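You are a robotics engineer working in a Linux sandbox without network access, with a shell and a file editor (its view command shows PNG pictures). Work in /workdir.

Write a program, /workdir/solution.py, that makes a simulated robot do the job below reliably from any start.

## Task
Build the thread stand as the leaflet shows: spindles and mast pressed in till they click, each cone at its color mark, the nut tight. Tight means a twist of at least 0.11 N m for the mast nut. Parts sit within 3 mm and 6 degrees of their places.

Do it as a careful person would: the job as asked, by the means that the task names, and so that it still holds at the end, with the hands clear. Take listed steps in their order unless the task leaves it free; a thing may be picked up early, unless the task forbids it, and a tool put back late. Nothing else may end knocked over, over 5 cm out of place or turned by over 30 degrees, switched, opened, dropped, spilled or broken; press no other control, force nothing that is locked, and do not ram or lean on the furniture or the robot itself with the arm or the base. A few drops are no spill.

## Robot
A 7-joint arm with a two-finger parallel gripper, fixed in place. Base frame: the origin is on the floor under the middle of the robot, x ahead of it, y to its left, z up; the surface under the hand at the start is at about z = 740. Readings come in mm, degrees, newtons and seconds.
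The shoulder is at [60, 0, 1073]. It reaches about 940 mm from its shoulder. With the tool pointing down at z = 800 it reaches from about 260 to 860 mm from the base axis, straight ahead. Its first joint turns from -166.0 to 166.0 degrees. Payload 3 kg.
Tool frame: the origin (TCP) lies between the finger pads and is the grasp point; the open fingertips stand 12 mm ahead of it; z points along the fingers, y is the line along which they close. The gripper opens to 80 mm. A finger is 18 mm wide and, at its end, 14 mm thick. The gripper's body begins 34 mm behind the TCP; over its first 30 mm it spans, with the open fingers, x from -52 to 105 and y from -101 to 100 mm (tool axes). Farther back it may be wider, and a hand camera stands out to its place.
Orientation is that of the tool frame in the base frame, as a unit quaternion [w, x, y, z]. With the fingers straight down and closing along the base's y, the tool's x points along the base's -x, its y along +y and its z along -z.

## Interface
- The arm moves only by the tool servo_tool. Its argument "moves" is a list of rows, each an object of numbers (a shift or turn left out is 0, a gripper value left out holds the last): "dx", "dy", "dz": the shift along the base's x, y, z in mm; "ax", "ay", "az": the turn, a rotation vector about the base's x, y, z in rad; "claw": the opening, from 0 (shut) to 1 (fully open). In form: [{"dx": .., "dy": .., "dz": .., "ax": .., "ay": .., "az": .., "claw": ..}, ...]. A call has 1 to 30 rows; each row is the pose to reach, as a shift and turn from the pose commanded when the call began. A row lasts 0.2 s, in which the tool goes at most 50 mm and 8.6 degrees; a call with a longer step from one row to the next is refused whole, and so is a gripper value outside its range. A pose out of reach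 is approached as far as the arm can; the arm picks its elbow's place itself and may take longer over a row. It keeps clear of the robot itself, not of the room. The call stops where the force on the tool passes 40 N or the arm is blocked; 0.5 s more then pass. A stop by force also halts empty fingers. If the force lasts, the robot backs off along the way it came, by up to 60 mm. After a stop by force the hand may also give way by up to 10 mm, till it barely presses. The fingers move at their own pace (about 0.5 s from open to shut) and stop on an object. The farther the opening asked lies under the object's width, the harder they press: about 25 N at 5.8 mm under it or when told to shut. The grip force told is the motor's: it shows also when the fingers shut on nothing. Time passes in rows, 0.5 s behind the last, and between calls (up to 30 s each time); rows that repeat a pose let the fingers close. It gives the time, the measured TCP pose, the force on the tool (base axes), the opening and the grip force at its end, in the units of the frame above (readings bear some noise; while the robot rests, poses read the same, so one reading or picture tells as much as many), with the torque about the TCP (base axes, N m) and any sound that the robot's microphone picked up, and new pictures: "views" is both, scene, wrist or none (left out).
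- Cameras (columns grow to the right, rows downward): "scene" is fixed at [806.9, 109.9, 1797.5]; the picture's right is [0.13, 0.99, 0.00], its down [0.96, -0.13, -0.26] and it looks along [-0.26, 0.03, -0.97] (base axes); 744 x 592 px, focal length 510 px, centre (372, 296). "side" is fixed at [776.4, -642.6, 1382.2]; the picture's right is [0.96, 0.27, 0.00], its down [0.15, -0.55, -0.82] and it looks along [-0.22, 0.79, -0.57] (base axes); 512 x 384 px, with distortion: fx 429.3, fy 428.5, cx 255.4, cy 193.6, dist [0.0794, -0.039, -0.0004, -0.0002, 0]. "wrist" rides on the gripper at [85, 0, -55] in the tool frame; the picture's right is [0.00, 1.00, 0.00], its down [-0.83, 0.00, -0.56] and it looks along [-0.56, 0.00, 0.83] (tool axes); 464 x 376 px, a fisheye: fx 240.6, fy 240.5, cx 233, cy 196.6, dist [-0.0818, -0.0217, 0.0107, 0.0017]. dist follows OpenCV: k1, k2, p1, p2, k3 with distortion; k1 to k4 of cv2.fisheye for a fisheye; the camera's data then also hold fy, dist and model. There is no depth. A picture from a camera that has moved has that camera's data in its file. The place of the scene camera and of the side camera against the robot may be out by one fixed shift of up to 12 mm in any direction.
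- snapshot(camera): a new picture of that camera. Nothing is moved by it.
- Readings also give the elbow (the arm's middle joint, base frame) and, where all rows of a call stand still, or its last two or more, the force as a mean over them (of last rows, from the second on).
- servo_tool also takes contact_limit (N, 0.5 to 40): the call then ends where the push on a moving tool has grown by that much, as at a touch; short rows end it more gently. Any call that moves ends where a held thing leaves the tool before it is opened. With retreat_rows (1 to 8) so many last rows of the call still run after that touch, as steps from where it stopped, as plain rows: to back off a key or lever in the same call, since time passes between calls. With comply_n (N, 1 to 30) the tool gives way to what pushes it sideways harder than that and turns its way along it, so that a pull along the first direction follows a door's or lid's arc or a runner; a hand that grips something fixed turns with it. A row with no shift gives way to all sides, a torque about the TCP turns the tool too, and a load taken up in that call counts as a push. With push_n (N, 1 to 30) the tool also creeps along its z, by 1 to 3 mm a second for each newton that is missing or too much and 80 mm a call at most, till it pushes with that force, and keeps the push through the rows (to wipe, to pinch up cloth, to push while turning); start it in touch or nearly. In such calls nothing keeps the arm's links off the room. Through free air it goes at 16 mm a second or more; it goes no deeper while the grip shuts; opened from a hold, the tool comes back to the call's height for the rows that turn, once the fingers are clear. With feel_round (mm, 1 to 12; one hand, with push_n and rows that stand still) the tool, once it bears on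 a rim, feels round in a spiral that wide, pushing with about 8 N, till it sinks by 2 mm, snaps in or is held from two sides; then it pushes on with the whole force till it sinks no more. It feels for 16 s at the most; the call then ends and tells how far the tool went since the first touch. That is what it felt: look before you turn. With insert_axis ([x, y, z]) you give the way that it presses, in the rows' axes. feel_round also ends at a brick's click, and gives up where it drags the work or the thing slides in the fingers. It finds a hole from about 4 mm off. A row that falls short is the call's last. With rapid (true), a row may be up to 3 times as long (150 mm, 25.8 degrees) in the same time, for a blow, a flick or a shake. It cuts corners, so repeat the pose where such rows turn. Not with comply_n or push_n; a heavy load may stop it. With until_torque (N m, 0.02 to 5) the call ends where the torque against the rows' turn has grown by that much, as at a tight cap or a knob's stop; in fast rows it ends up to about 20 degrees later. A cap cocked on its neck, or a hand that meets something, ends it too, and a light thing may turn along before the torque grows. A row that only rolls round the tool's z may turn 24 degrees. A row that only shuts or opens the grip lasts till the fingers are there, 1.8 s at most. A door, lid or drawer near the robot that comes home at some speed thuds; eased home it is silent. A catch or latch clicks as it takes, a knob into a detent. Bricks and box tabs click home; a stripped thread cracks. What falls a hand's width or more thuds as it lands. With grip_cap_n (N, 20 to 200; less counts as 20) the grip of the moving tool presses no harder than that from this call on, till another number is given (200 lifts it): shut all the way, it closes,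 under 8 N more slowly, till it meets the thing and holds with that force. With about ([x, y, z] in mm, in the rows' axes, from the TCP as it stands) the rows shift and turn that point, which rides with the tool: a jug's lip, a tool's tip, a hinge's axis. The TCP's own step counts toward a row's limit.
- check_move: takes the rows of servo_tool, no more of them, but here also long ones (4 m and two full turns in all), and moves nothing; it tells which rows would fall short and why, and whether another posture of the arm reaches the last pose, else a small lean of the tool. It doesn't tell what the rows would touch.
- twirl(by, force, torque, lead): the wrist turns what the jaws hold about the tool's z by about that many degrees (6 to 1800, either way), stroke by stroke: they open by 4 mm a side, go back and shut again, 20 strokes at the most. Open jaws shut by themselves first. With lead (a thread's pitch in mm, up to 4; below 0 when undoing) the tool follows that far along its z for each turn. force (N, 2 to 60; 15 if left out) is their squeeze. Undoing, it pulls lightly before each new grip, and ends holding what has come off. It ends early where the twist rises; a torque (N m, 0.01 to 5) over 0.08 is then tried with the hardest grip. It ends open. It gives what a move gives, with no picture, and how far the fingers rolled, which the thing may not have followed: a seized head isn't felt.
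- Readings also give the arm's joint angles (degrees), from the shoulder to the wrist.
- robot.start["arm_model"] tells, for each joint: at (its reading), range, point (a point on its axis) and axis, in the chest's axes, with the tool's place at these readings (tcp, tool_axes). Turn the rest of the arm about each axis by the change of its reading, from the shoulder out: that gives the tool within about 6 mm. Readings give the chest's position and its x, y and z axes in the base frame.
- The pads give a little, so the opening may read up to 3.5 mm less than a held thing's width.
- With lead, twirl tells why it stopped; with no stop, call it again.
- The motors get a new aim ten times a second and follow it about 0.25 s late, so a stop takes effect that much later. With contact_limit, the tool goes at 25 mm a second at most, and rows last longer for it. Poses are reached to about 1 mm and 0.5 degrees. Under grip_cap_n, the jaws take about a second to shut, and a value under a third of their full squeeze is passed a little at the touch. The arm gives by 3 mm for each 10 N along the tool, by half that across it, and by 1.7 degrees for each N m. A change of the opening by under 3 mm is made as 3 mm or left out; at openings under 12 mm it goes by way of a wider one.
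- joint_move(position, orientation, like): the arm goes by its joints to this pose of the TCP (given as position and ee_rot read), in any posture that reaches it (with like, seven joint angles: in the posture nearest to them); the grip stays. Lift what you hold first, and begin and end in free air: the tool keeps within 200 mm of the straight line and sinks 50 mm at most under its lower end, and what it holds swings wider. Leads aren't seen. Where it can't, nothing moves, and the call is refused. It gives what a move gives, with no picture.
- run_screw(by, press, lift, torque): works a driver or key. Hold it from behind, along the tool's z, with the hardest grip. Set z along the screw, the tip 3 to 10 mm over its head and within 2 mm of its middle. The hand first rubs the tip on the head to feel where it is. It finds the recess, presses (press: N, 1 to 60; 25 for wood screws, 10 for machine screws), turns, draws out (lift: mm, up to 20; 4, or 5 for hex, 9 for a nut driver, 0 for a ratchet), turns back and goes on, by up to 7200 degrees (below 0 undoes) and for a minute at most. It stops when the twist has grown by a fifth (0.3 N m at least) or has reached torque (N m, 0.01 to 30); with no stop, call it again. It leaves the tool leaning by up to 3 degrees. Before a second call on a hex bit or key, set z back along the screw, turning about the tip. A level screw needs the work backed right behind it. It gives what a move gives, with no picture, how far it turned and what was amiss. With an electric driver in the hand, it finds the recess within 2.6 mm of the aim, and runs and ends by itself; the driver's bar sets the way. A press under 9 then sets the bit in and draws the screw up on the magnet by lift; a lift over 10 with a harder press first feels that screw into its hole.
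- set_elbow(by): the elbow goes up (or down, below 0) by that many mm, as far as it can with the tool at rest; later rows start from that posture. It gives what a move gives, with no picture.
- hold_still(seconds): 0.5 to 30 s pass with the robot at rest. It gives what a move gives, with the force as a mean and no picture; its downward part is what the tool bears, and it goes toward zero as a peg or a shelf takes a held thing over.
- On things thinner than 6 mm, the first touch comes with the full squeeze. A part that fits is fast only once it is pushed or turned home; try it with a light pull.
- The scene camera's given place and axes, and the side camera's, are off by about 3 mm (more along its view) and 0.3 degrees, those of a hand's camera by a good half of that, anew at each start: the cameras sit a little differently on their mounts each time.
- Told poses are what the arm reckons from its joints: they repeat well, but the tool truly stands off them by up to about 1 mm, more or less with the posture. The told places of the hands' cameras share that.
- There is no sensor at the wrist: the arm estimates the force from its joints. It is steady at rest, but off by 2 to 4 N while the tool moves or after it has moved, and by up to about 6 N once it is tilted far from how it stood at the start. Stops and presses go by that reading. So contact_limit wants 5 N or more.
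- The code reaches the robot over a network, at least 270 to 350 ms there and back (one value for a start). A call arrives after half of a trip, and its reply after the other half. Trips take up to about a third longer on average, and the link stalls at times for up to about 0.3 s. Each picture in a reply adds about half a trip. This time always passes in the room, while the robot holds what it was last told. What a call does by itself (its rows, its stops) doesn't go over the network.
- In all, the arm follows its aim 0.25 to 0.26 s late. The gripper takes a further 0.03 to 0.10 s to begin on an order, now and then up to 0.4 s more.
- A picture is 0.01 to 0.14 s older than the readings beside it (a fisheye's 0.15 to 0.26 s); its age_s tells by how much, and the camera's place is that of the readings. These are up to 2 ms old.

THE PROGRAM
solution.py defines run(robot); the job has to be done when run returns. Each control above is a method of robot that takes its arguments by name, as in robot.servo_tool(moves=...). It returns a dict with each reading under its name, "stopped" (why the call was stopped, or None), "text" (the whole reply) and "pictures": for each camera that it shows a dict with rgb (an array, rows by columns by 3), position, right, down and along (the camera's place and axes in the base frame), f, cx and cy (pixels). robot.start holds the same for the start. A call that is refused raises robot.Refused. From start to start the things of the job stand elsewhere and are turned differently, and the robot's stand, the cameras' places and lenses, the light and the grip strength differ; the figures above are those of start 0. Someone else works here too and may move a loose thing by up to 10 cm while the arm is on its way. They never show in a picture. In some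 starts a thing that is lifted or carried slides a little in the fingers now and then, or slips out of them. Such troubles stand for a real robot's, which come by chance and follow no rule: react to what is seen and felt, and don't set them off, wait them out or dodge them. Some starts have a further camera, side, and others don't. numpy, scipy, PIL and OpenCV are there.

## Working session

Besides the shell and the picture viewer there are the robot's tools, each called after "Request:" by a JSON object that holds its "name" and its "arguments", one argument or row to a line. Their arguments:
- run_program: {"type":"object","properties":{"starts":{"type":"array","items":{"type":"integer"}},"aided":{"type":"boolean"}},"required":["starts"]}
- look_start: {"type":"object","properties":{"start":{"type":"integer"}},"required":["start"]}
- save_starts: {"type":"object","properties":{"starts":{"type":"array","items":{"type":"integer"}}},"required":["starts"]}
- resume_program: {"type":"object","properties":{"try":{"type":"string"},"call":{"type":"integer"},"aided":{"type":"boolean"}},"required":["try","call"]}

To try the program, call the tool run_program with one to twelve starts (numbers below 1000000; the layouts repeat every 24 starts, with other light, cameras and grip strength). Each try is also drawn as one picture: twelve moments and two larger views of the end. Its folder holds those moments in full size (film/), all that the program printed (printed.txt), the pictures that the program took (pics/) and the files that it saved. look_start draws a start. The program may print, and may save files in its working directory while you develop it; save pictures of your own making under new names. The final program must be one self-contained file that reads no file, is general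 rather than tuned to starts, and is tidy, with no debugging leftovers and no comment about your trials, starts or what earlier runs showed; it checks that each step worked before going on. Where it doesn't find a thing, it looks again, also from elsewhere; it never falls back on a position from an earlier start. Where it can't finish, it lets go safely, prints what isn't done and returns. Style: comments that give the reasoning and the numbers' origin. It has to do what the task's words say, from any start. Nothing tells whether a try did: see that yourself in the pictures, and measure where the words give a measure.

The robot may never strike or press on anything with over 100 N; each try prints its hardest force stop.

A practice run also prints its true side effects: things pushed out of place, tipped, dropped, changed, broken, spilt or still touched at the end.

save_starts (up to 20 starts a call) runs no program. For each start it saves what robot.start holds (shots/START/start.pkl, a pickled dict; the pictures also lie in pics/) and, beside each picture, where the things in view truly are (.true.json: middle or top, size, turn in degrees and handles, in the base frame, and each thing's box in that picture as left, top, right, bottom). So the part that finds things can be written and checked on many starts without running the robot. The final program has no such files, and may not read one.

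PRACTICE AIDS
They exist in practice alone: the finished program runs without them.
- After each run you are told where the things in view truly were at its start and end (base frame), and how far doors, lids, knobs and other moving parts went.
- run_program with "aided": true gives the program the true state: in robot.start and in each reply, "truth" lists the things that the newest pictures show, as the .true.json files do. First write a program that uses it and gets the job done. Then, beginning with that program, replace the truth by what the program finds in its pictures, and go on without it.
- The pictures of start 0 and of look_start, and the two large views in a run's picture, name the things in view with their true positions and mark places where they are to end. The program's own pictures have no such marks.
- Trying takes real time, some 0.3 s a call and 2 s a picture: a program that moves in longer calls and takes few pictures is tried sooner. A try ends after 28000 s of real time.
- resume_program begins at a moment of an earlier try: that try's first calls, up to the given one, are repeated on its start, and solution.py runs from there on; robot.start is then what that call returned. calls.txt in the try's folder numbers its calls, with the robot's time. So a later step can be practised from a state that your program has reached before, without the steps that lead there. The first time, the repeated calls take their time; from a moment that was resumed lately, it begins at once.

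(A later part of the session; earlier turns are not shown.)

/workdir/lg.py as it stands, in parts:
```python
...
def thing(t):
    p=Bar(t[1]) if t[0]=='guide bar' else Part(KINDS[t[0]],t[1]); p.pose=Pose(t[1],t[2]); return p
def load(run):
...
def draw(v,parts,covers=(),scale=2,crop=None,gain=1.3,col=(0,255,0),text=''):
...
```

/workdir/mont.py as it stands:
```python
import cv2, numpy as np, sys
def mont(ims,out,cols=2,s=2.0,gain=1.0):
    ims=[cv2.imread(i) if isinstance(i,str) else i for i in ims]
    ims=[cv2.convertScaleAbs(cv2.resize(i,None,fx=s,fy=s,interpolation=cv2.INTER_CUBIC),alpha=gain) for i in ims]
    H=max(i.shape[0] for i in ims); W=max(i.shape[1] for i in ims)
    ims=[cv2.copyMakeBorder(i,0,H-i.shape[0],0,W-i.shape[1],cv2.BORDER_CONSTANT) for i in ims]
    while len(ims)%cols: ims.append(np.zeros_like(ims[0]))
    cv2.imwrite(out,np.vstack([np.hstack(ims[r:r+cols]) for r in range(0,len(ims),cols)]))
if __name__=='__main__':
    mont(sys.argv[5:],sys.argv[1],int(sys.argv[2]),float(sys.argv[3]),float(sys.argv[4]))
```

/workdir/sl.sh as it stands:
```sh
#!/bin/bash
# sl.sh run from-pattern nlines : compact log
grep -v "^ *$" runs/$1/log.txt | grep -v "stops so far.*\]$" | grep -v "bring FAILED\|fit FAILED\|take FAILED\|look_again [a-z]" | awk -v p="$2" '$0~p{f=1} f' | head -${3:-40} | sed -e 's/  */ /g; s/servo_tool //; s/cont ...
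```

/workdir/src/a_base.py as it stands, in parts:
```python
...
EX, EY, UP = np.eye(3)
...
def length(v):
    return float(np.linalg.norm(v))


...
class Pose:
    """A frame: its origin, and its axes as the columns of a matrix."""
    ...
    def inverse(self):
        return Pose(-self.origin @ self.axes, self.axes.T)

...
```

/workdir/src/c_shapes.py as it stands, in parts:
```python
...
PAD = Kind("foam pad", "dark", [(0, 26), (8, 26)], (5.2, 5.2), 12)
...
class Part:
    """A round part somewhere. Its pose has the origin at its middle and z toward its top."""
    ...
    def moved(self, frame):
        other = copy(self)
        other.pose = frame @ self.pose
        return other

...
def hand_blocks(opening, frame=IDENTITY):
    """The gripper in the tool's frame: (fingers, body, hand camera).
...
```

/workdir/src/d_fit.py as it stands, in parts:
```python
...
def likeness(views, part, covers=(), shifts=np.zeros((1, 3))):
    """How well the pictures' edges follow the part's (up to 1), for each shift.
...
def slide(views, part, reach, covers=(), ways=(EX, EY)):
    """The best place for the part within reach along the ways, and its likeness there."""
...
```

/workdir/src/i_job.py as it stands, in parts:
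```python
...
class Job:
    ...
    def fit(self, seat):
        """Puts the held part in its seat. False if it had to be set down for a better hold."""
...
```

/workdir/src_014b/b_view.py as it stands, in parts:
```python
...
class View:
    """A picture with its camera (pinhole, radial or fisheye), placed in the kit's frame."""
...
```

```bash
cd /workdir; cat src/i_job.py src/z_run.py dev_wrap.py tail_inj.py lg.py
```

```text
# ---------------------------------------------------------------------------- the job

def seats_for(colours):
    """The parts' seats in the leaflet's order."""
    spindles = [Part.standing(SPINDLE, hole - HOLE_DEPTH * UP) for hole in SPINDLE_HOLES]
    lower = Part.standing(LOWER_MAST, MAST_HOLE - HOLE_DEPTH * UP)
    upper = Part.standing(UPPER_MAST, lower.point(LOWER_MAST.height - HOLE_DEPTH))
    shoulder = upper.point(116)

    def on_spindles(kinds, height):
        return [Seat(Part.standing(kind, hole + height * UP), spindle)
                for kind, hole, spindle in zip(kinds, SPINDLE_HOLES, spindles)]

    return [*map(Seat, spindles[::-1]),     # the far hole first: none is carried over another
            *on_spindles([PAD] * 4, 0),
            *on_spindles([HOLDER] * 4, PAD.height + 1),
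            Seat(lower),
            *on_spindles([CONES[colour] for colour in colours], PAD.height + 1),
            Seat(upper, lower),
            Seat(Bar(shoulder + BAR.height / 2 * UP), upper),
            Seat(Part.standing(NUT, shoulder + BAR.height * UP), upper)]


class Job:
    """The leaflet's steps."""

    TRIES = 10      # for one part; standing a fallen one up takes three or four of them

    def __init__(self, robot):
        self.robot = robot
        self.arm = Arm(robot)
        self.space = Space(self.arm)
        self.eyes = Eyes(self.space)
        self.hands = Hands(self.space, self.eyes)
        self.left = None            # the seats that are still empty
        self.last_place = None      # where a part was when it got lost

    def run(self):
        try:
            self.prepare()
            self.build()
            print("The thread stand is built.")
        except (Failed, self.robot.Refused) as trouble:
            names = ", ".join(seat.kind.name for seat in self.left) if self.left else "all parts"
            print(f"Stopped: {trouble}. Not fitted: {names}.")
        self.withdraw()

    def prepare(self):
        self.eyes.find_kit(self.robot.start["pictures"]["scene"])
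        self.left = seats_for(self.eyes.read_marks())
        self.eyes.take_stock()
        # The hand fits between the leaflet and the base only while the base is bare, so the
        # bar is picked up early and waits on the table.
        self.attempt(next(seat for seat in self.left if seat.kind is BAR), self.park)

    def build(self):
        while self.left:
            seat = self.left[0]
            self.attempt(seat, self.fit)
            self.space.built.append(seat.part)
            self.left.pop(0)

    def attempt(self, seat, action):
        """Takes a part for the seat and runs the action with it, till that succeeds."""
        for _ in range(self.TRIES):
            try:
                if self.space.load is None:
                    if self.fell_into_place(seat):
                        return
                    self.hands.take(self.loose_part(seat), seat)
                if action(seat):
                    return
            except Missing:
                raise
            except Failed as trouble:
                print(f"{seat.kind.name}: {trouble}")
                self.recover(seat, trouble)
        raise Failed(f"the {seat.kind.name} could not be fitted")

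    def fell_into_place(self, seat):
        """A part that got lost over its rod may have slid down it, or be stuck on it."""
        if (self.last_place is None or seat.kind.rod or seat.onto not in self.space.built
                or length((self.last_place - seat.part.middle)[:2]) > 60):
            return False
        seen = self.eyes.at_seat(seat, just_left=False)
        if seen is not None:
            self.last_place = None
            if seat.kind is not NUT and is_down(seen, seat):
                return True
            self.space.loose.append(seen)
        return False

    def loose_part(self, seat):
        """The loose part for the seat that is easiest to take; it is searched for if need be."""
        def loose():
            return [part for part in self.space.loose if part.kind is seat.kind]

        def effort(part):
            options = self.space.ranked(self.hands.grasps(part, seat), part.kind.width + 12, part)
            # One that is stuck on its rod, or stands loosely in its hole, comes first.
            return next(options, [99])[0] - 100 * (length((part.middle - seat.part.middle)[:2]) < 9)

        if self.last_place is not None or not loose():
            near, self.last_place = self.last_place, None
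            try:
                self.eyes.search(seat.kind, near)
            except Missing:
                if not loose():
                    raise
        return min(loose(), key=effort)

    def recover(self, seat, trouble):
        """Gets the hand clear after a step that failed."""
        arm, space = self.arm, self.space
        if isinstance(trouble, Lost):
            self.last_place = trouble.place
        if isinstance(trouble, Slipped) and not self.hands.clamp(seat.kind):
            self.last_place, space.load = space.load.moved(arm.pose).middle, None
            arm.grip(self.hands.width + 20)
        arm.follow(line(arm.aim, arm.pose.shifted(40 * UP), 10))

    def park(self, _):
        self.hands.set_down()
        return True

    def fit(self, seat):
        """Puts the held part in its seat. False if it had to be set down for a better hold."""
        brought = self.hands.bring(seat)
        if brought is None:
            self.hands.set_down()
            return False
        way = self.press_in if seat.kind.rod else self.screw_on if seat.kind is NUT else self.slip_on
        way(seat, *brought)
        return True

    def above(self, goal):
        return self.arm.pose.origin[2] - goal.origin[2]

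    def press_in(self, seat, goal, _):
        """Presses a spindle or mast into its hole till it clicks."""
        arm = self.arm
        arm.feel(goal.shifted(-2 * UP), 7)
        clicked = arm.heard("snap", "click")
        if not clicked and self.above(goal) > HOLE_DEPTH - 5:       # on the rim
            arm.feel_round(12)
            clicked = arm.heard("snap", "click")
            if not clicked and self.above(goal) > HOLE_DEPTH - 3:
                raise Failed("it did not find its hole")
        # The catch takes up to 25 N, for which the arm gives by 8 mm.
        for limit in (28, 34):
            if not clicked:
                arm.feel(arm.aim.shifted(-(max(self.above(goal), 0) + 11) * UP), limit, 3)
                clicked = arm.heard("snap", "click")
        self.hands.let_go()
        if not clicked:     # a new hold, straight from above, presses better
            raise Lost("it did not click", seat.part.middle)

    def slip_on(self, seat, goal, short):
        """Threads a pad, holder, cone or the bar on its rod and sees that it is down."""
        arm = self.arm
        on_rim = max(seat.entry - 8, short + 4)
        # The rod has to widen the hole of a pinched pad.
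        limit = 9 if seat.kind is PAD else 6
        if arm.feel(goal.shifted(short * UP), limit, 5) and self.above(goal) > on_rim:
            arm.feel_round(8)
            if self.above(goal) > on_rim:
                raise Failed("it did not go on")
            if self.above(goal) > short + 2:
                arm.feel(arm.aim.at_height(goal.origin[2] + short), 9)
        self.hands.let_go()
        self.confirm(seat)

    def confirm(self, seat):
        seen = self.eyes.at_seat(seat, just_left=True)
        if seen is None:
            raise Lost("it is not on its rod", seat.part.middle)
        if not is_down(seen, seat):
            self.space.loose.append(seen)
            raise Failed("it is stuck on its rod")

    def screw_on(self, seat, goal, _):
        """Sets the nut on the stud and turns it till it is tight."""
        arm = self.arm
        arm.feel(goal, 6, 3)
        if self.above(goal) > seat.entry - 1.5:
            arm.feel_round(6)
        tight = self.tighten()
        self.hands.let_go()
        if not tight:
            raise Lost("it did not get tight", seat.part.middle)
        self.confirm(seat)

    def tighten(self):
        """Turns the nut, which takes six turns of 1 mm pitch. True once it holds the torque."""
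        arm = self.arm
        for _ in range(6):
            # 0.15 N m leaves a margin over the 0.11 asked for.
            reply = arm.note(self.robot.twirl(by=720, force=15, torque=0.15, lead=1.0))
            arm.aim = arm.pose
            if "rose to the torque" in reply["text"]:
                return True
        return False

    def withdraw(self):
        """Sets down what is still held and takes the hand up and away from the stand."""
        arm, space = self.arm, self.space
        try:
            if space.load is not None:
                self.hands.set_down()
            side = bearing(arm.aim.origin - arm.shoulder)
            space.travel(Pose(arm.shoulder + 400 * compass(side), hand_down(side)).at_height(1120))
        except (Failed, self.robot.Refused) as trouble:
            print(f"The hand could not withdraw: {trouble}.")


def is_down(seen, seat):
    """Within the 3 mm that the task allows, and the 1 mm that a picture may be out."""
    return seen.middle[2] - seat.part.middle[2] < 3.6


def run(robot):
    Job(robot).run()


# ============================================================ development wrapper (not in the final file)
import pickle as _pk, time as _tm, traceback as _tb
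np.set_printoptions(precision=1, suppress=True, linewidth=200)
_R = None
def _log(*a):
    _R.txt.write(f'[{_R.n} t{_R.t:.0f}] ' + ' '.join(str(x) for x in a) + '\n'); _R.txt.flush()
class _Rec:
    def __init__(s, robot):
        global _R; _R = s
        s._r = robot; s.start = robot.start; s.Refused = robot.Refused; s.n = 0; s.t0 = _tm.time(); s.t = 0
        s.f = open('log.pkl', 'wb'); s.txt = open('log.txt', 'w'); s.truth = robot.start.get('truth', [])
        s.save('start', {}, robot.start)
    def save(s, name, kw, r):
        r = dict(r)
        if r.get('pictures'):
            r['pictures'] = {k: dict(v, rgb=cv2.imencode('.jpg', v['rgb'][..., ::-1], [cv2.IMWRITE_JPEG_QUALITY, 97])[1]) for k, v in r['pictures'].items()}
        _pk.dump((name, kw, r), s.f); s.f.flush()
    def __getattr__(s, name):
        def call(**kw):
            if hasattr(s, 'job'): _pk.dump(('state', _state(s.job), {}), s.f)
            try:
                r = getattr(s._r, name)(**kw)
            except s._r.Refused as e:
                s.save(name, kw, dict(refused=str(e))); _log('REFUSED', name, e); raise
            s.n += 1; s.t = r.get('time', s.t); s.truth = r.get('truth', s.truth)
            s.save(name, kw, r)
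            extra = [l[:110] for l in r['text'].splitlines() if l.startswith(('heard', 'stopped', 'the tool went', 'fingers rolled')) or 'out of reach' in l]
            opts = {k: v for k, v in kw.items() if k not in ('moves', 'camera', 'insert_axis')}
            if name != 'check_move' and (extra or opts):
                _log('   ', name, opts, 'z', round(r['position'][2], 1), 'F', np.array(r['force']), 'op', r['opening'], [e.split(';')[0].replace('the force on the tool changed by as much as was asked', 'touch') for e in extra])
            return r
        return call
def _d(p):
    return None if p is None else f'{p.kind.name} {p.middle} T{p.tilt:.1f}/{bearing(p.axis):.0f}' + (f' yaw {bearing(p.pose.axes[:,0]):.1f}' if p.kind is BAR else '')
def _plain(p): return (p.kind.name, p.pose.origin, p.pose.axes)
def _state(j):
    a, sp = j.arm, j.space
    return dict(n=_R.n, kit=(a.kit.origin, a.kit.axes), mount=a.mount, white=a.white, aim=(a.aim.origin, a.aim.axes), things=[_plain(t) for t in sp.loose], width=j.hands.width,
                load=sp.load and _plain(sp.load), nleft=len(j.left or ()), last_place=j.last_place)
def _true(arm, p):
    key = {'foam pad': 'foam pad', 'cone holder': 'cone holder', 'spindle': 'spindle', 'guide bar': 'guide bar'}.get(p.kind.name, p.kind.name.replace(' cone', ' thread'))
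    c = [(arm.kit.into(np.array(t['centre'], float)) - p.middle, t['tilt']) for t in _R.truth if key in t['name']]
    c = [x for x in c if length(x[0]) < 25]
    return 'true-est %s T%s' % min(c, key=lambda x: length(x[0])) if c else ''
def _tag(name, eyes, part):
    a = eyes.arm
    _pk.dump(('tag', dict(name=name, n=_R.n, kit=(a.kit.origin, a.kit.axes), mount=a.mount, white=a.white, tool=(a.pose.origin, a.pose.axes), opening=a.opening,
                          part=part and _plain(part), things=[_plain(t) for t in eyes.space.loose + eyes.space.built]), {}), _R.f)
def _wrap(cls, name, after):
    old = getattr(cls, name)
    def new(self, *a, **k):
        pre = self.space.load if hasattr(self, 'space') else None
        try: r = old(self, *a, **k)
        except Failed as e:
            _log(name, 'FAILED', type(e).__name__, e, *[_d(x) for x in a if isinstance(x, Part)]); raise
        after(self, r, pre, *a); return r
    setattr(cls, name, new)
_look = Arm.look
def _look2(self, camera='wrist'):
    v = _look(self, camera); _R.view = v
    if hasattr(_R, 'job') and camera == 'wrist':
        sp = _R.job.space; _tag('look', _R.job.eyes, sp.load and sp.load.moved(self.pose))
    return v
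Arm.look = _look2
def _sc(self, p): return round(float(likeness([_R.view], p, self.space.covers(p))[0]), 2)
_wrap(Eyes, 'find_kit', lambda s, r, pre, *a: _log('kit', s.arm.kit.origin, round(bearing(s.arm.kit.axes[:, 0]), 1), s.arm.mount.round(2).tolist(), 'shoulder', s.arm.shoulder))
_wrap(Eyes, 'read_marks', lambda s, r, pre: _log('marks', r))
_wrap(Eyes, 'find_rods', lambda s, r, pre: _log('rods', [_d(p) for p in s.space.loose]))
_wrap(Eyes, 'note_parts', lambda s, r, pre, v, a, k, c=1: _log('noted', k.name, [_d(p).replace(k.name, '') + ' ' + _true(s.arm, p) * (c == 1) for p in r]))
_wrap(Eyes, 'look_at', lambda s, r, pre, p, h: _log('look_at', _d(r[0]), 'L', _sc(s, r[0]), 'was', p.middle - r[0].middle, _true(s.arm, r[0])))
_wrap(Eyes, 'look_again', lambda s, r, pre, p, v: _log('look_again', _d(r), 'L', _sc(s, r), 'was', p.middle - r.middle, _true(s.arm, r)))
def _cl(s, r, pre):
    n = s.space.load; h = n.moved(s.arm.pose)
    _log('check_load', n.kind.name, 'L', _sc(s, pre.moved(s.arm.pose)), '->', _sc(s, h), 'shift', n.point(n.kind.grip) - pre.point(n.kind.grip), 'foot', n.point(0) - pre.point(0), 'turn', turn_between(pre.pose.axes, n.pose.axes), _true(s.arm, h))
_wrap(Eyes, 'check_load', _cl)
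_wrap(Eyes, 'at_seat', lambda s, r, pre, t: _log('at_seat', t.kind.name, r and round((r.middle - t.part.middle)[2], 1), 'L', _sc(s, t.part), _true(s.arm, t.part)))
def _hl(p): h, l = heading_and_lean(p.axes); return f'head {h:.0f} lean {length(l):.0f}'
_wrap(Hands, 'take', lambda s, r, pre, p, seat: _log('TOOK', p.kind.name, _hl(s.arm.pose), 'slant', round(slant_of(s.space.load, np.eye(3))), 'op', s.arm.opening, s.arm.squeeze, 'load', s.space.load.point(p.kind.grip)))
_wrap(Hands, 'bring', lambda s, r, pre, t, *a: _log('brought', t.kind.name, r and (_hl(r[0]), 'goal z', round(r[0].origin[2], 1), 'short', r[1], 'off', (s.arm.pose.origin - r[0].origin)[:2])))
_wrap(Hands, 'set_down', lambda s, r, pre: _log('SET DOWN', _d(s.space.loose[-1]), _hl(s.arm.pose)))
_wrap(Eyes, 'search', lambda *a: None)
_wrap(Job, 'fit', lambda s, r, pre, t, *a: _log('BUILT' if r else 'not built', t.kind.name, '\n'))
def run(robot):
    robot = _Rec(robot); robot.job = job = Job(robot)
    try: job.run()
    except Exception:
        _log(_tb.format_exc()); print(_tb.format_exc()[-700:])
    print('calls', robot.n, 'time', round(robot.t), 'real', round(_tm.time() - robot.t0))

# ---- practice only: lets a carried part fall at a random row
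import random as _rnd
_follow = Arm.follow
_INJ = dict(todo=0)
def _follow2(self, path, opening=None, **options):
    sp = _R.job.space
    if _INJ['todo'] and sp.load is not None and len(path) >= 9 and not options and opening is None and length((path[-1].origin - self.aim.origin)[:2]) > 40:
        _INJ['todo'] -= 1
        k = _INJ['rnd'].randint(1, min(len(path), 30) - 3); part = path[:k + 2]; rows = self.rows(part)
        rows[k]['claw'] = min(1.0, (_R.job.hands.width + 7) / 80)
        self.note(self.robot.servo_tool(moves=rows)); self.aim = part[-1]
        h = sp.load.moved(path[k - 1]); _log('DROP', h.kind.name, 'row', k, 'of', len(path), 'foot', h.point(0), 'way', path[k].origin - path[k - 1].origin)
        return 'the held thing left the tool'
    return _follow(self, path, opening, **options)
Arm.follow = _follow2
def _plan(job, plan):
    sp = job.space; seats = list(job.left); job.TRIES = 7
    for i, drops in plan:
        seat = seats[i]
        if seat.onto is not None and seat.onto not in sp.built: continue
        _INJ['todo'] = drops; t = _R.t; job.last_place = None; job.left = seats[i:]
        try:
            job.attempt(seat, job.fit); sp.built.append(seat.part); res = 'ok'
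        except (Failed, job.robot.Refused) as e:
            res = 'FAIL'; _log('GAVE UP', e)
            if sp.load is not None:
                try: job.hands.set_down()
                except Failed: job.hands.let_go()
            bad = [p for p in sp.loose if p.kind is seat.kind and p.tilt > 35]
            sp.loose = [p for p in sp.loose if p not in bad]; sp.built += bad
        if drops or res != 'ok': _OUT.append(f'{seat.kind.name.split()[-1]}{i}:{res}/{_R.t - t:.0f}')
_OUT = []
def run(robot):
    robot = _Rec(robot); robot.job = job = Job(robot)
    import builtins; pr = builtins.print; globals()['print'] = _log
    seed = int(abs(robot.start['position'][0]) * 10 + robot.start['pictures']['scene']['rgb'].sum()) % 100003
    _INJ['rnd'] = _rnd.Random(seed)
    try:
        job.prepare(); _plan(job, _PLANS[seed % len(_PLANS)]); job.withdraw()
    except Exception:
        _log(_tb.format_exc()); pr(_tb.format_exc()[-300:])
    pr(' '.join(_OUT), 'time', round(robot.t), 'real', round(_tm.time() - robot.t0))
_PLANS = [[(0, 1), (1, 1), (2, 1), (3, 1), (12, 1), (17, 1), (18, 1)],
          [(0, 0), (1, 0), (7, 1), (6, 1), (11, 1), (10, 1), (16, 1), (15, 1)]]
"""Views of a dev run: lg.load(run) -> {call number: View with .part, .things}."""
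from rd import *
exec(src())
from mont import mont
np.set_printoptions(precision=1,suppress=True,linewidth=200)
KINDS={k.name:k for k in (SPINDLE,LOWER_MAST,UPPER_MAST,PAD,HOLDER,NUT,BAR,*CONES.values())}
def thing(t):
    p=Bar(t[1]) if t[0]=='guide bar' else Part(KINDS[t[0]],t[1]); p.pose=Pose(t[1],t[2]); return p
def load(run):
    L=read(run); out={}
    for i,(n,k,r) in enumerate(L):
        if n=='tag':
            r=decode(L[i-1][2]); kit=Pose(*k['kit']); v=View(r['pictures']['wrist'],kit,np.array(k['mount']),np.array(k['white']))
            v.tool=Pose(*k['tool']); f,b,_=hand_blocks(k['opening'],v.tool); v.hand=f+b[:3]; v.opening=k['opening']
            v.part=k['part'] and thing(k['part']); v.things=[thing(t) for t in k['things']]
            v.truth=[dict(t,at=kit.into(np.array(t['centre'],float))) for t in r.get('truth',[])]; out[k['n']]=v
    return out
def draw(v,parts,covers=(),scale=2,crop=None,gain=1.3,col=(0,255,0),text=''):
    im=cv2.convertScaleAbs(cv2.resize(v.rgb[...,::-1].astype(np.uint8),None,fx=scale,fy=scale,interpolation=cv2.INTER_CUBIC),alpha=gain)
    for p in parts:
        pts,_,bold,_=edges_in(v,p,covers)
        for q,b in zip((v.project(pts)+.5)*scale-.5,bold): cv2.circle(im,tuple(np.round(q).astype(int).tolist()),1,col if b else (255,0,255),-1)
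    if crop:
        c=(v.project(parts[0].middle)*scale).astype(int); im=cv2.copyMakeBorder(im,crop,crop,crop,crop,0); c=np.clip(c,0,np.array(im.shape[1::-1])-2*crop-1); im=im[c[1]:c[1]+2*crop,c[0]:c[0]+2*crop].copy()
    cv2.putText(im,str(text),(4,16),0,.55,(0,255,255),1)
    return im
if __name__=='__main__':
    import sys
    V=load(sys.argv[1]); sc=float(sys.argv[2]); ims=[]
    for n in map(int,sys.argv[3:]):
        v=V[max(k for k in V if k<=n)]; ims.append(draw(v,[v.part] if v.part else v.things,scale=sc,text=n))
    mont(ims,'v/a.png',min(len(ims),int(1900/(464*sc))),1)
def crop(v,pt,half,sc,parts=(),text='',gain=1.4):
    im=draw(v,parts,scale=sc,gain=gain); c=np.clip((v.project(np.array(pt,float))*sc).astype(int),0,np.array(im.shape[1::-1])-1)
    im=cv2.copyMakeBorder(im,half,half,half,half,0); im=im[c[1]:c[1]+2*half,c[0]:c[0]+2*half].copy(); cv2.putText(im,str(text),(4,16),0,.55,(0,255,255),1); return im
```

```bash
cd /workdir; grep -n "def check_load" -A32 src_014b/g_eyes.py; grep -n "squash" -r src src_014b; ls runs | tr '\n' ' '; cat rd.py sm.sh; grep -h "check_load foam" runs/014_*/log.txt | head -20; grep -h "check_load foam" runs/019_*/log.txt | head -20
```

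```text
143:    def check_load(self):
144-        """Measures how the held part sits in the fingers. It may have slid down or swung."""
145-        view, covers = self.arm.look(), self.space.covers()
146-        held = self.space.load.moved(view.tool)
147-        slid, score = slide([view], held, 14, covers, ways=(UP,))
148-        if score < likeness([view], held, covers)[0] + 0.08:
149-            slid = held
150-        seen = fit([view], slid, (0.7, 0.2, 1.0, 0.7, 2.5, 0.7 if held.kind is BAR else 2.5),
151-                   covers, view.tool.axes, view.tool.origin)
152-        if likeness([view], seen, covers)[0] > ROD_SEEN:
153-            self.space.load = seen.moved(view.tool.inverse())
154-
155-    def height_over(self, target):
156-        """How far above its seat a part is seen from where the hand is, or None if it isn't."""
157-        view, covers = self.arm.look(), self.space.covers()
158-        seen, score = slide([view], target, 4, covers, ways=(UP,))
159-        if score < SURE:
160-            stuck, stuck_score = slide([view], target.shifted(35 * UP), 32, covers, ways=(UP,))
161-            if stuck_score > score + 0.1:
162-                seen, score = stuck, stuck_score
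163-        return seen.middle[2] - target.middle[2] if score > ROD_SEEN else None
src/c_shapes.py:80:        self.squash = 1.0       # foam between the fingers is narrower along its y
src/c_shapes.py:158:        rows[:, [1, 4]] *= self.squash
src_014b/c_shapes.py:80:        self.squash = 1.0       # foam between the fingers is narrower along its y
src_014b/c_shapes.py:158:        rows[:, [1, 4]] *= self.squash
003_start0 004_start0 005_start0 006_start0 006_start24 007_start24 008_start21 009_start48 009_start49 009_start50 009_start53 009_start54 009_start57 009_start58 009_start59 009_start63 009_start64 009_start69 009_start70 010_start48 010_start53 011_start0 011_start53 011_start59 012_start0 013_start0 014_start100 014_start101 014_start102 014_start103 014_start104 014_start105 014_start106 014_start107 014_start96 014_start97 014_start98 014_start99 015_start103 016_start103 017_start103 018_start103 019_start110 019_start111 019_start112 019_start113 019_start114 019_start115 019_start116 019_start117 import pickle, cv2, glob, numpy as np
def read(run):
    out=[]
    f=open(glob.glob(f'/workdir/runs/{run}*/log.pkl')[0] if not run.startswith('/') else run+'/log.pkl','rb')
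    while True:
        try: out.append(pickle.load(f))
        except Exception: break
    return out
def decode(r):
    r=dict(r)
    if r.get('pictures'): r['pictures']={k:dict(v,rgb=cv2.imdecode(v['rgb'],1)[...,::-1].copy()) for k,v in r['pictures'].items()}
    return r
def src(): return ''.join(open(f).read() for f in sorted(glob.glob('/workdir/src/*.py')))
#!/bin/bash
# sm.sh run from-pattern nlines : very compact log
./sl.sh $1 "$2" 2000 200 | grep -v "lim': [0-9]*} z [0-9.]* F .*\[\]\|slipped out\|check_load.*shift \[0. 0. 0.\]\|look_at.* T0\.0/.*L 0.[789]\|TOOK.*lean 0 slant 0 \|not built\|FAILED\|^\[[0-9]*\] brought .*'off'" | sed -e 's/np.float64//; s/ F \[[^]]*\]//; s/stopped in row [0-9]*: //; s/ cone//; s/was \[[^]]*\]//; s/the tool went since the first touch://; s/\.[0-9]\([] ]\)/\1/g; s/\. / /g' | uniq -f1 | cut -c1-${4:-110} | head -${3:-40}
[178 t272] check_load foam pad L 0.16 -> 0.47 shift [-0.2 -0.1  3.2] foot [-0.1 -0.1  3.2] turn [ 0.2  0.2 -0.2] true-est [ 1.9 -1.2  1.4] T0
[181 t275] check_load foam pad L 0.46 -> 0.43 shift [ 0.2 -0.1 -0.2] foot [ 0.3 -0.2 -0.2] turn [ 0.2  0.4 -0.3] true-est [ 1.8 -1.3  1.3] T0
[207 t319] check_load foam pad L 0.13 -> 0.13 shift [0. 0. 0.] foot [0. 0. 0.] turn [0. 0. 0.] true-est [ 0.3 -0.4 -2.3] T0
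[230 t351] check_load foam pad L 0.33 -> 0.47 shift [-0.5 -0.  -0.7] foot [-0.1 -0.  -0.7] turn [ 0.1  2.1 -0. ] true-est [ 0.8 -0.7  0.2] T0
[254 t392] check_load foam pad L 0.32 -> 0.47 shift [-0.3 -0.1 -1. ] foot [ 0.2 -0.1 -1. ] turn [0.1 2.3 0. ] true-est [ 0.1 -0.6 -0.6] T0
[173 t267] check_load foam pad L 0.3 -> 0.3 shift [0. 0. 0.] foot [0. 0. 0.] turn [0. 0. 0.] true-est [ 0.   0.3 -0.1] T0
[196 t298] check_load foam pad L 0.3 -> 0.41 shift [-0.5  0.  -0.9] foot [-0.1  0.  -0.9] turn [ 0.1  1.9 -0. ] true-est [-0.5  0.9  0.1] T0
[219 t331] check_load foam pad L 0.48 -> 0.52 shift [ 0.1 -0.1  0.2] foot [ 0.3 -0.1  0.2] turn [ 0.2  1.  -0.1] true-est [-1.7 -1.2  1.5] T0
[246 t385] check_load foam pad L 0.49 -> 0.52 shift [-0.4  0.  -0.6] foot [-0.2  0.  -0.6] turn [ 0.   0.8 -0. ] true-est [-1.  -0.7 -0.2] T0
[175 t270] check_load foam pad L 0.36 -> 0.43 shift [-0.4 -0.  -0.3] foot [-0.1 -0.  -0.3] turn [0.1 1.6 0. ] true-est [-0.5 -0.  -0.4] T0
[198 t301] check_load foam pad L 0.43 -> 0.46 shift [-0.3 -0.  -0.1] foot [-0.  -0.  -0.1] turn [ 0.   1.1 -0. ] true-est [-0.6  0.2 -0.4] T0
[221 t332] check_load foam pad L 0.45 -> 0.51 shift [-0.3 -0.  -0.5] foot [-0.1  0.  -0.5] turn [-0.1  0.9 -0. ] true-est [-0.5 -0.5  0.6] T0
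[244 t368] check_load foam pad L 0.04 -> 0.42 shift [-0.3 -0.1 -3.4] foot [-0.1 -0.1 -3.4] turn [-0.1  1.3  0. ] true-est [-3.7  2.7 -3.1] T3
[247 t371] check_load foam pad L 0.41 -> 0.42 shift [-0.2 -0.1  0.1] foot [-0.2 -0.1  0.1] turn [0.  0.1 0.1] true-est [-3.6  2.3 -3. ] T4
[172 t272] check_load foam pad L 0.4 -> 0.46 shift [-0.4  0.  -0.5] foot [-0.3  0.  -0.5] turn [0.1 0.4 0. ] true-est [-0.1  0.2  0.7] T0
[195 t306] check_load foam pad L 0.37 -> 0.44 shift [-0.3 -0.1 -0.5] foot [-0.2 -0.1 -0.5] turn [ 0.3  0.8 -0.1] true-est [-0.4  0.9  0.2] T0
[219 t346] check_load foam pad L 0.45 -> 0.52 shift [-0.4 -0.  -0.4] foot [-0.2 -0.1 -0.4] turn [ 0.2  1.1 -0. ] true-est [0.1 0.2 0.4] T0
[242 t381] check_load foam pad L 0.49 -> 0.46 shift [-0.4 -0.  -0.3] foot [-0.3 -0.1 -0.3] turn [0.1 0.4 0.2] true-est [-0.3  0.5  0.2] T2
[173 t282] check_load foam pad L 0.24 -> 0.24 shift [0. 0. 0.] foot [0. 0. 0.] turn [0. 0. 0.] true-est [-0.3  0.6  0.7] T0
[214 t346] check_load foam pad L 0.39 -> 0.46 shift [-0.3  0.  -0.3] foot [ 0.   0.  -0.3] turn [0.1 1.4 0.1] true-est [-0.7 -0.2  0.1] T0
[160 t266] check_load foam pad L 0.32 -> 0.52 shift [-5.6  0.2  3.5] foot [-5.8  0.3  3.5] turn [-0.4 -1.1 -0.9] true-est [ 3.8 -4.2  3.5] T0
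[163 t269] check_load foam pad L 0.54 -> 0.54 shift [0. 0. 0.] foot [0. 0. 0.] turn [0. 0. 0.] true-est [ 4.3 -4.   3.7] T1
[208 t346] check_load foam pad L 0.31 -> 0.45 shift [-4.   0.1  2.3] foot [-4.2  0.1  2.3] turn [-0.1 -0.9 -0.7] true-est [ 3.2 -2.9  2.7] T0
[211 t349] check_load foam pad L 0.49 -> 0.49 shift [0. 0. 0.] foot [0. 0. 0.] turn [0. 0. 0.] true-est [ 2.2 -3.1  2.2] T0
[263 t431] check_load foam pad L 0.33 -> 0.59 shift [-8.1  0.1  5.4] foot [-8.4  0.2  5.4] turn [-0.1 -1.5 -0.5] true-est [ 6.  -6.1  5.2] T0
[266 t435] check_load foam pad L 0.63 -> 0.63 shift [0. 0. 0.] foot [0. 0. 0.] turn [0. 0. 0.] true-est [ 5.9 -5.4  5.5] T1
[339 t557] check_load foam pad L 0.35 -> 0.63 shift [-8.7  0.2  4.8] foot [-9.   0.2  4.7] turn [-0.  -1.2 -0.7] true-est [ 3.1 -5.5  8.5] T2
[342 t560] check_load foam pad L 0.6 -> 0.6 shift [0. 0. 0.] foot [0. 0. 0.] turn [0. 0. 0.] true-est [ 2.3 -4.7  8.2] T3
[167 t280] check_load foam pad L 0.3 -> 0.5 shift [-7.  -0.2  4.6] foot [-7.3 -0.2  4.6] turn [ 0.1 -1.5  1. ] true-est [ 5.1 -5.4  5.1] T0
[170 t284] check_load foam pad L 0.56 -> 0.56 shift [0. 0. 0.] foot [0. 0. 0.] turn [0. 0. 0.] true-est [ 4.5 -5.2  5.3] T1
[241 t406] check_load foam pad L 0.19 -> 0.54 shift [-8.2 -0.3  5.2] foot [-8.5 -0.4  5.2] turn [ 0.2 -1.3  1.7] true-est [-6.6 -5.1  5.8] T0
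[244 t410] check_load foam pad L 0.56 -> 0.66 shift [-4.4 -0.2  3.8] foot [-4.8 -0.2  3.8] turn [ 0.1 -2.   0.9] true-est [-9.5 -8.2 10. ] T1
[247 t414] check_load foam pad L 0.58 -> 0.58 shift [0. 0. 0.] foot [0. 0. 0.] turn [0. 0. 0.] true-est [-10.3  -6.1  10.7] T3
[330 t531] check_load foam pad L 0.3 -> 0.48 shift [-6.8 -0.4  4.6] foot [-7.2 -0.6  4.6] turn [ 0.3 -2.   2.4] true-est [-4.2 -3.5  6.6] T0
[333 t535] check_load foam pad L 0.43 -> 0.59 shift [-5.6 -0.3  4.6] foot [-6.1 -0.4  4.4] turn [ 0.1 -2.7  1. ] true-est [-8.1 -7.1 12.3] T2
[336 t538] check_load foam pad L 0.6 -> 0.6 shift [0. 0. 0.] foot [0. 0. 0.] turn [0. 0. 0.] true-est [-7.  -6.7 12.8] T5
[426 t666] check_load foam pad L 0.26 -> 0.45 shift [-5.9 -0.1  4.9] foot [-6.5 -0.1  4.8] turn [ 0.  -3.1  0.6] true-est [ 4.  -4.1  6.2] T1
[429 t670] check_load foam pad L 0.45 -> 0.53 shift [-4.9  0.3  3.5] foot [-5.4  0.4  3.4] turn [-0.1 -2.3 -1.3] true-est [ 7.6 -6.8 10. ] T2
[432 t673] check_load foam pad L 0.55 -> 0.55 shift [0. 0. 0.] foot [0. 0. 0.] turn [0. 0. 0.] true-est [ 6.9 -6.5 11.1] T5
[196 t320] check_load foam pad L 0.31 -> 0.55 shift [-8.2 -0.1  5.2] foot [-8.5 -0.1  5.1] turn [ 0.1 -1.8  0.3] true-est [ 5.3 -5.8  5.9] T0
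```

```bash
cd /workdir; cat > /tmp/p.py <<'E'
from lg import *
import pickle
D=[]
for run in ['014_start%d'%s for s in range(96,108)]+['019_start%d'%s for s in range(110,118)]:
    V=load(run)
    for n,v in V.items():
        if v.part is not None:
            D.append((run,n,dict(picture=v.picture,pose=(v.pose.origin,v.pose.axes),white=v.white,tool=(v.tool.origin,v.tool.axes),opening=v.opening,part=(v.part.kind.name,v.part.pose.origin,v.part.pose.axes),things=[(t.kind.name,t.pose.origin,t.pose.axes) for t in v.things],truth=v.truth)))
print(len(D))
pickle.dump(D,open('/tmp/held.pkl','wb'))
from collections import Counter
print(Counter(d[2]['part'][0] for d in D))
E
OMP_NUM_THREADS=1 python3 - < /tmp/p.py; ls -la /tmp/held.pkl
```

```text
371
Counter({'foam pad': 108, 'spindle': 84, 'cone holder': 81, 'lower mast': 21, 'red cone': 21, 'blue cone': 15, 'nut': 9, 'yellow cone': 8, 'green cone': 8, 'upper mast': 8, 'guide bar': 8})
-rw-r--r-- 1 agent agent 197015423 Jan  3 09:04 /tmp/held.pkl
```

```bash
cd /workdir; cat > held.py <<'E'
from lg import *
import pickle
def views(kind=None):
    for run,n,d in pickle.load(open('/tmp/held.pkl','rb')):
        if kind and kind not in d['part'][0]: continue
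        v=View(d['picture']); v.pose=Pose(*d['pose']); v.white=d['white']; v.tool=Pose(*d['tool']); v.opening=d['opening']
        f,b,_=hand_blocks(v.opening,v.tool); v.hand=f+b[:3]; v.part=thing(d['part']); v.things=[thing(t) for t in d['things']]; v.truth=d['truth']; v.run=run; v.n=n
        yield v
def true_of(v,p):
    key=p.kind.name.replace(' cone',' thread')
    c=[t for t in v.truth if key in t['name'] and length(t['at']-p.middle)<40]
    return min(c,key=lambda t:length(t['at']-p.middle)) if c else None
E
cat > /tmp/p.py <<'E'
from held import *
ims=[];E=[];last=None
for v in views('pad'):
    if last==(v.run,) and v.n-ln<6: ln=v.n; continue
    last=(v.run,); ln=v.n
    t=true_of(v,v.part)
    if t is None: continue
    ld=v.part.moved(v.tool.inverse())
    z=ld.axis; p=Part(PAD,ld.middle); p.pose=Pose(ld.middle,np.column_stack([np.cross(EY,z),EY,z])); p.squash=v.opening/52
    held=p.moved(v.tool)
    s0=likeness([v],held)[0]
    sl,s1=slide([v],held,8,(),(v.tool.axes[:,0],UP))
    seen=fit([v],sl,(0.7,0.2,1.0,0.7,2.5,0.01),(),v.tool.axes,v.tool.origin)
    e0=(t['at']-held.middle)@v.tool.axes; e1=(t['at']-seen.middle)@v.tool.axes
    E.append(np.r_[e0,e1])
    print(v.run[-3:],v.n,'L %.2f %.2f %.2f'%(s0,s1,likeness([v],seen)[0]),e0,e1,t['tilt'])
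    if len(ims)<8 and len(E)%7==0: ims.append(draw(v,[seen],scale=3,crop=230,text=v.n))
mont(ims,'v/a.png',4,1)
E
OMP_NUM_THREADS=1 python3 - < /tmp/p.py | awk 'NR%2==0'
```

```text
t96 201 L 0.63 0.80 0.80 [-0.1 -0.  -0.6] [ 3.2 -0.1 -2. ] 0
t96 248 L 0.60 0.72 0.73 [ 0.3  0.  -1.5] [ 1.4 -0.1 -1.2] 0
t98 202 L 0.66 0.71 0.73 [-0.8  0.8 -0.1] [ 2.9  0.6 -2.8] 0
t98 249 L 0.66 0.70 0.69 [ 0.6  0.6 -1. ] [ 4.4  0.5 -3.6] 1
t99 199 L 0.69 0.77 0.77 [ 0.3  0.6 -0.7] [ 2.7  0.5 -1.7] 0
t99 252 L 0.72 0.72 0.70 [ 0.1 -0.3 -0.9] [ 0.  -0.3 -0.3] 1
100 207 L 0.39 0.69 0.68 [0.5 0.1 2.3] [ 2.9 -0.  -1.6] 0
100 254 L 0.65 0.75 0.76 [ 0.4 -0.6 -0.3] [ 3.1 -0.5 -1.4] 0
101 196 L 0.61 0.73 0.73 [-1.2 -0.3 -1. ] [-0.2 -0.3 -0.6] 0
101 246 L 0.71 0.74 0.72 [ 1.  -0.1 -0.4] [ 3.2 -0.1 -1.5] 0
102 198 L 0.74 0.76 0.77 [-0.7  0.2  0.3] [ 0.7  0.2 -0.8] 0
102 244 L 0.21 0.80 0.77 [-4.7  0.8 -0.3] [-1.2  0.8  0.6] 3
105 195 L 0.69 0.77 0.79 [-0.6  0.8 -0.7] [ 2.   0.7 -1.9] 0
105 242 L 0.74 0.76 0.75 [-0.2  0.5 -0.5] [ 0.6  0.2 -0.7] 2
107 214 L 0.60 0.63 0.61 [ 0.6  0.3 -0.4] [ 2.9  0.1 -2.4] 0
107 265 L 0.79 0.80 0.80 [-0.3  0.5 -0.2] [ 2.1  0.6 -1.3] 0
110 208 L 0.57 0.68 0.63 [ 0.1 -0.1 -0.5] [ 4.  -0.3 -2.8] 0
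110 339 L 0.69 0.71 0.65 [-0.   0.5 -1.1] [-2.2  0.3  1.2] 2
111 241 L 0.47 0.59 0.62 [-0.2  0.6 -0.6] [ 2.4  0.5 -1.6] 0
111 426 L 0.56 0.63 0.62 [-0.  -0.1 -0.8] [ 3.  -0.2 -3.2] 1
113 302 L 0.62 0.63 0.63 [0.8 0.5 0. ] [ 2.1  0.5 -0.9] 0
113 407 L 0.62 0.64 0.65 [ 1.3  0.4 -1. ] [ 2.9  0.7 -2.1] 179
114 211 L 0.63 0.73 0.71 [ 0.1  0.6 -0.5] [ 4.1  0.5 -2.9] 0
114 331 L 0.73 0.80 0.78 [ 0.  -0.1  0.3] [ 3.7 -0.1 -2.2] 1
114 434 L 0.69 0.75 0.73 [ 0.2 -0.2 -0.4] [ 2.3 -0.2 -1.2] 180
114 574 L 0.77 0.84 0.85 [ 0.  -0.  -0.2] [ 3.3 -0.2 -2.5] 180
116 159 L 0.75 0.75 0.75 [ 0.6 -0.3 -0.3] [ 0.4 -0.3 -0.1] 0
116 296 L 0.70 0.73 0.72 [ 0.7 -0.2 -1.1] [ 2.9 -0.2 -2.4] 0
116 394 L 0.72 0.80 0.81 [-0.8 -0.5  0.3] [ 1.5 -0.6 -0.8] 179
117 161 L 0.66 0.70 0.72 [ 0.3  1.  -0.9] [ 2.9  0.7 -2.2] 0
117 260 L 0.73 0.77 0.80 [ 0.1  0.7 -0.8] [ 3.8  0.6 -3.5] 0
117 369 L 0.75 0.79 0.77 [ 0.3 -0.7 -0.5] [ 2.6 -0.7 -1.8] 1
```

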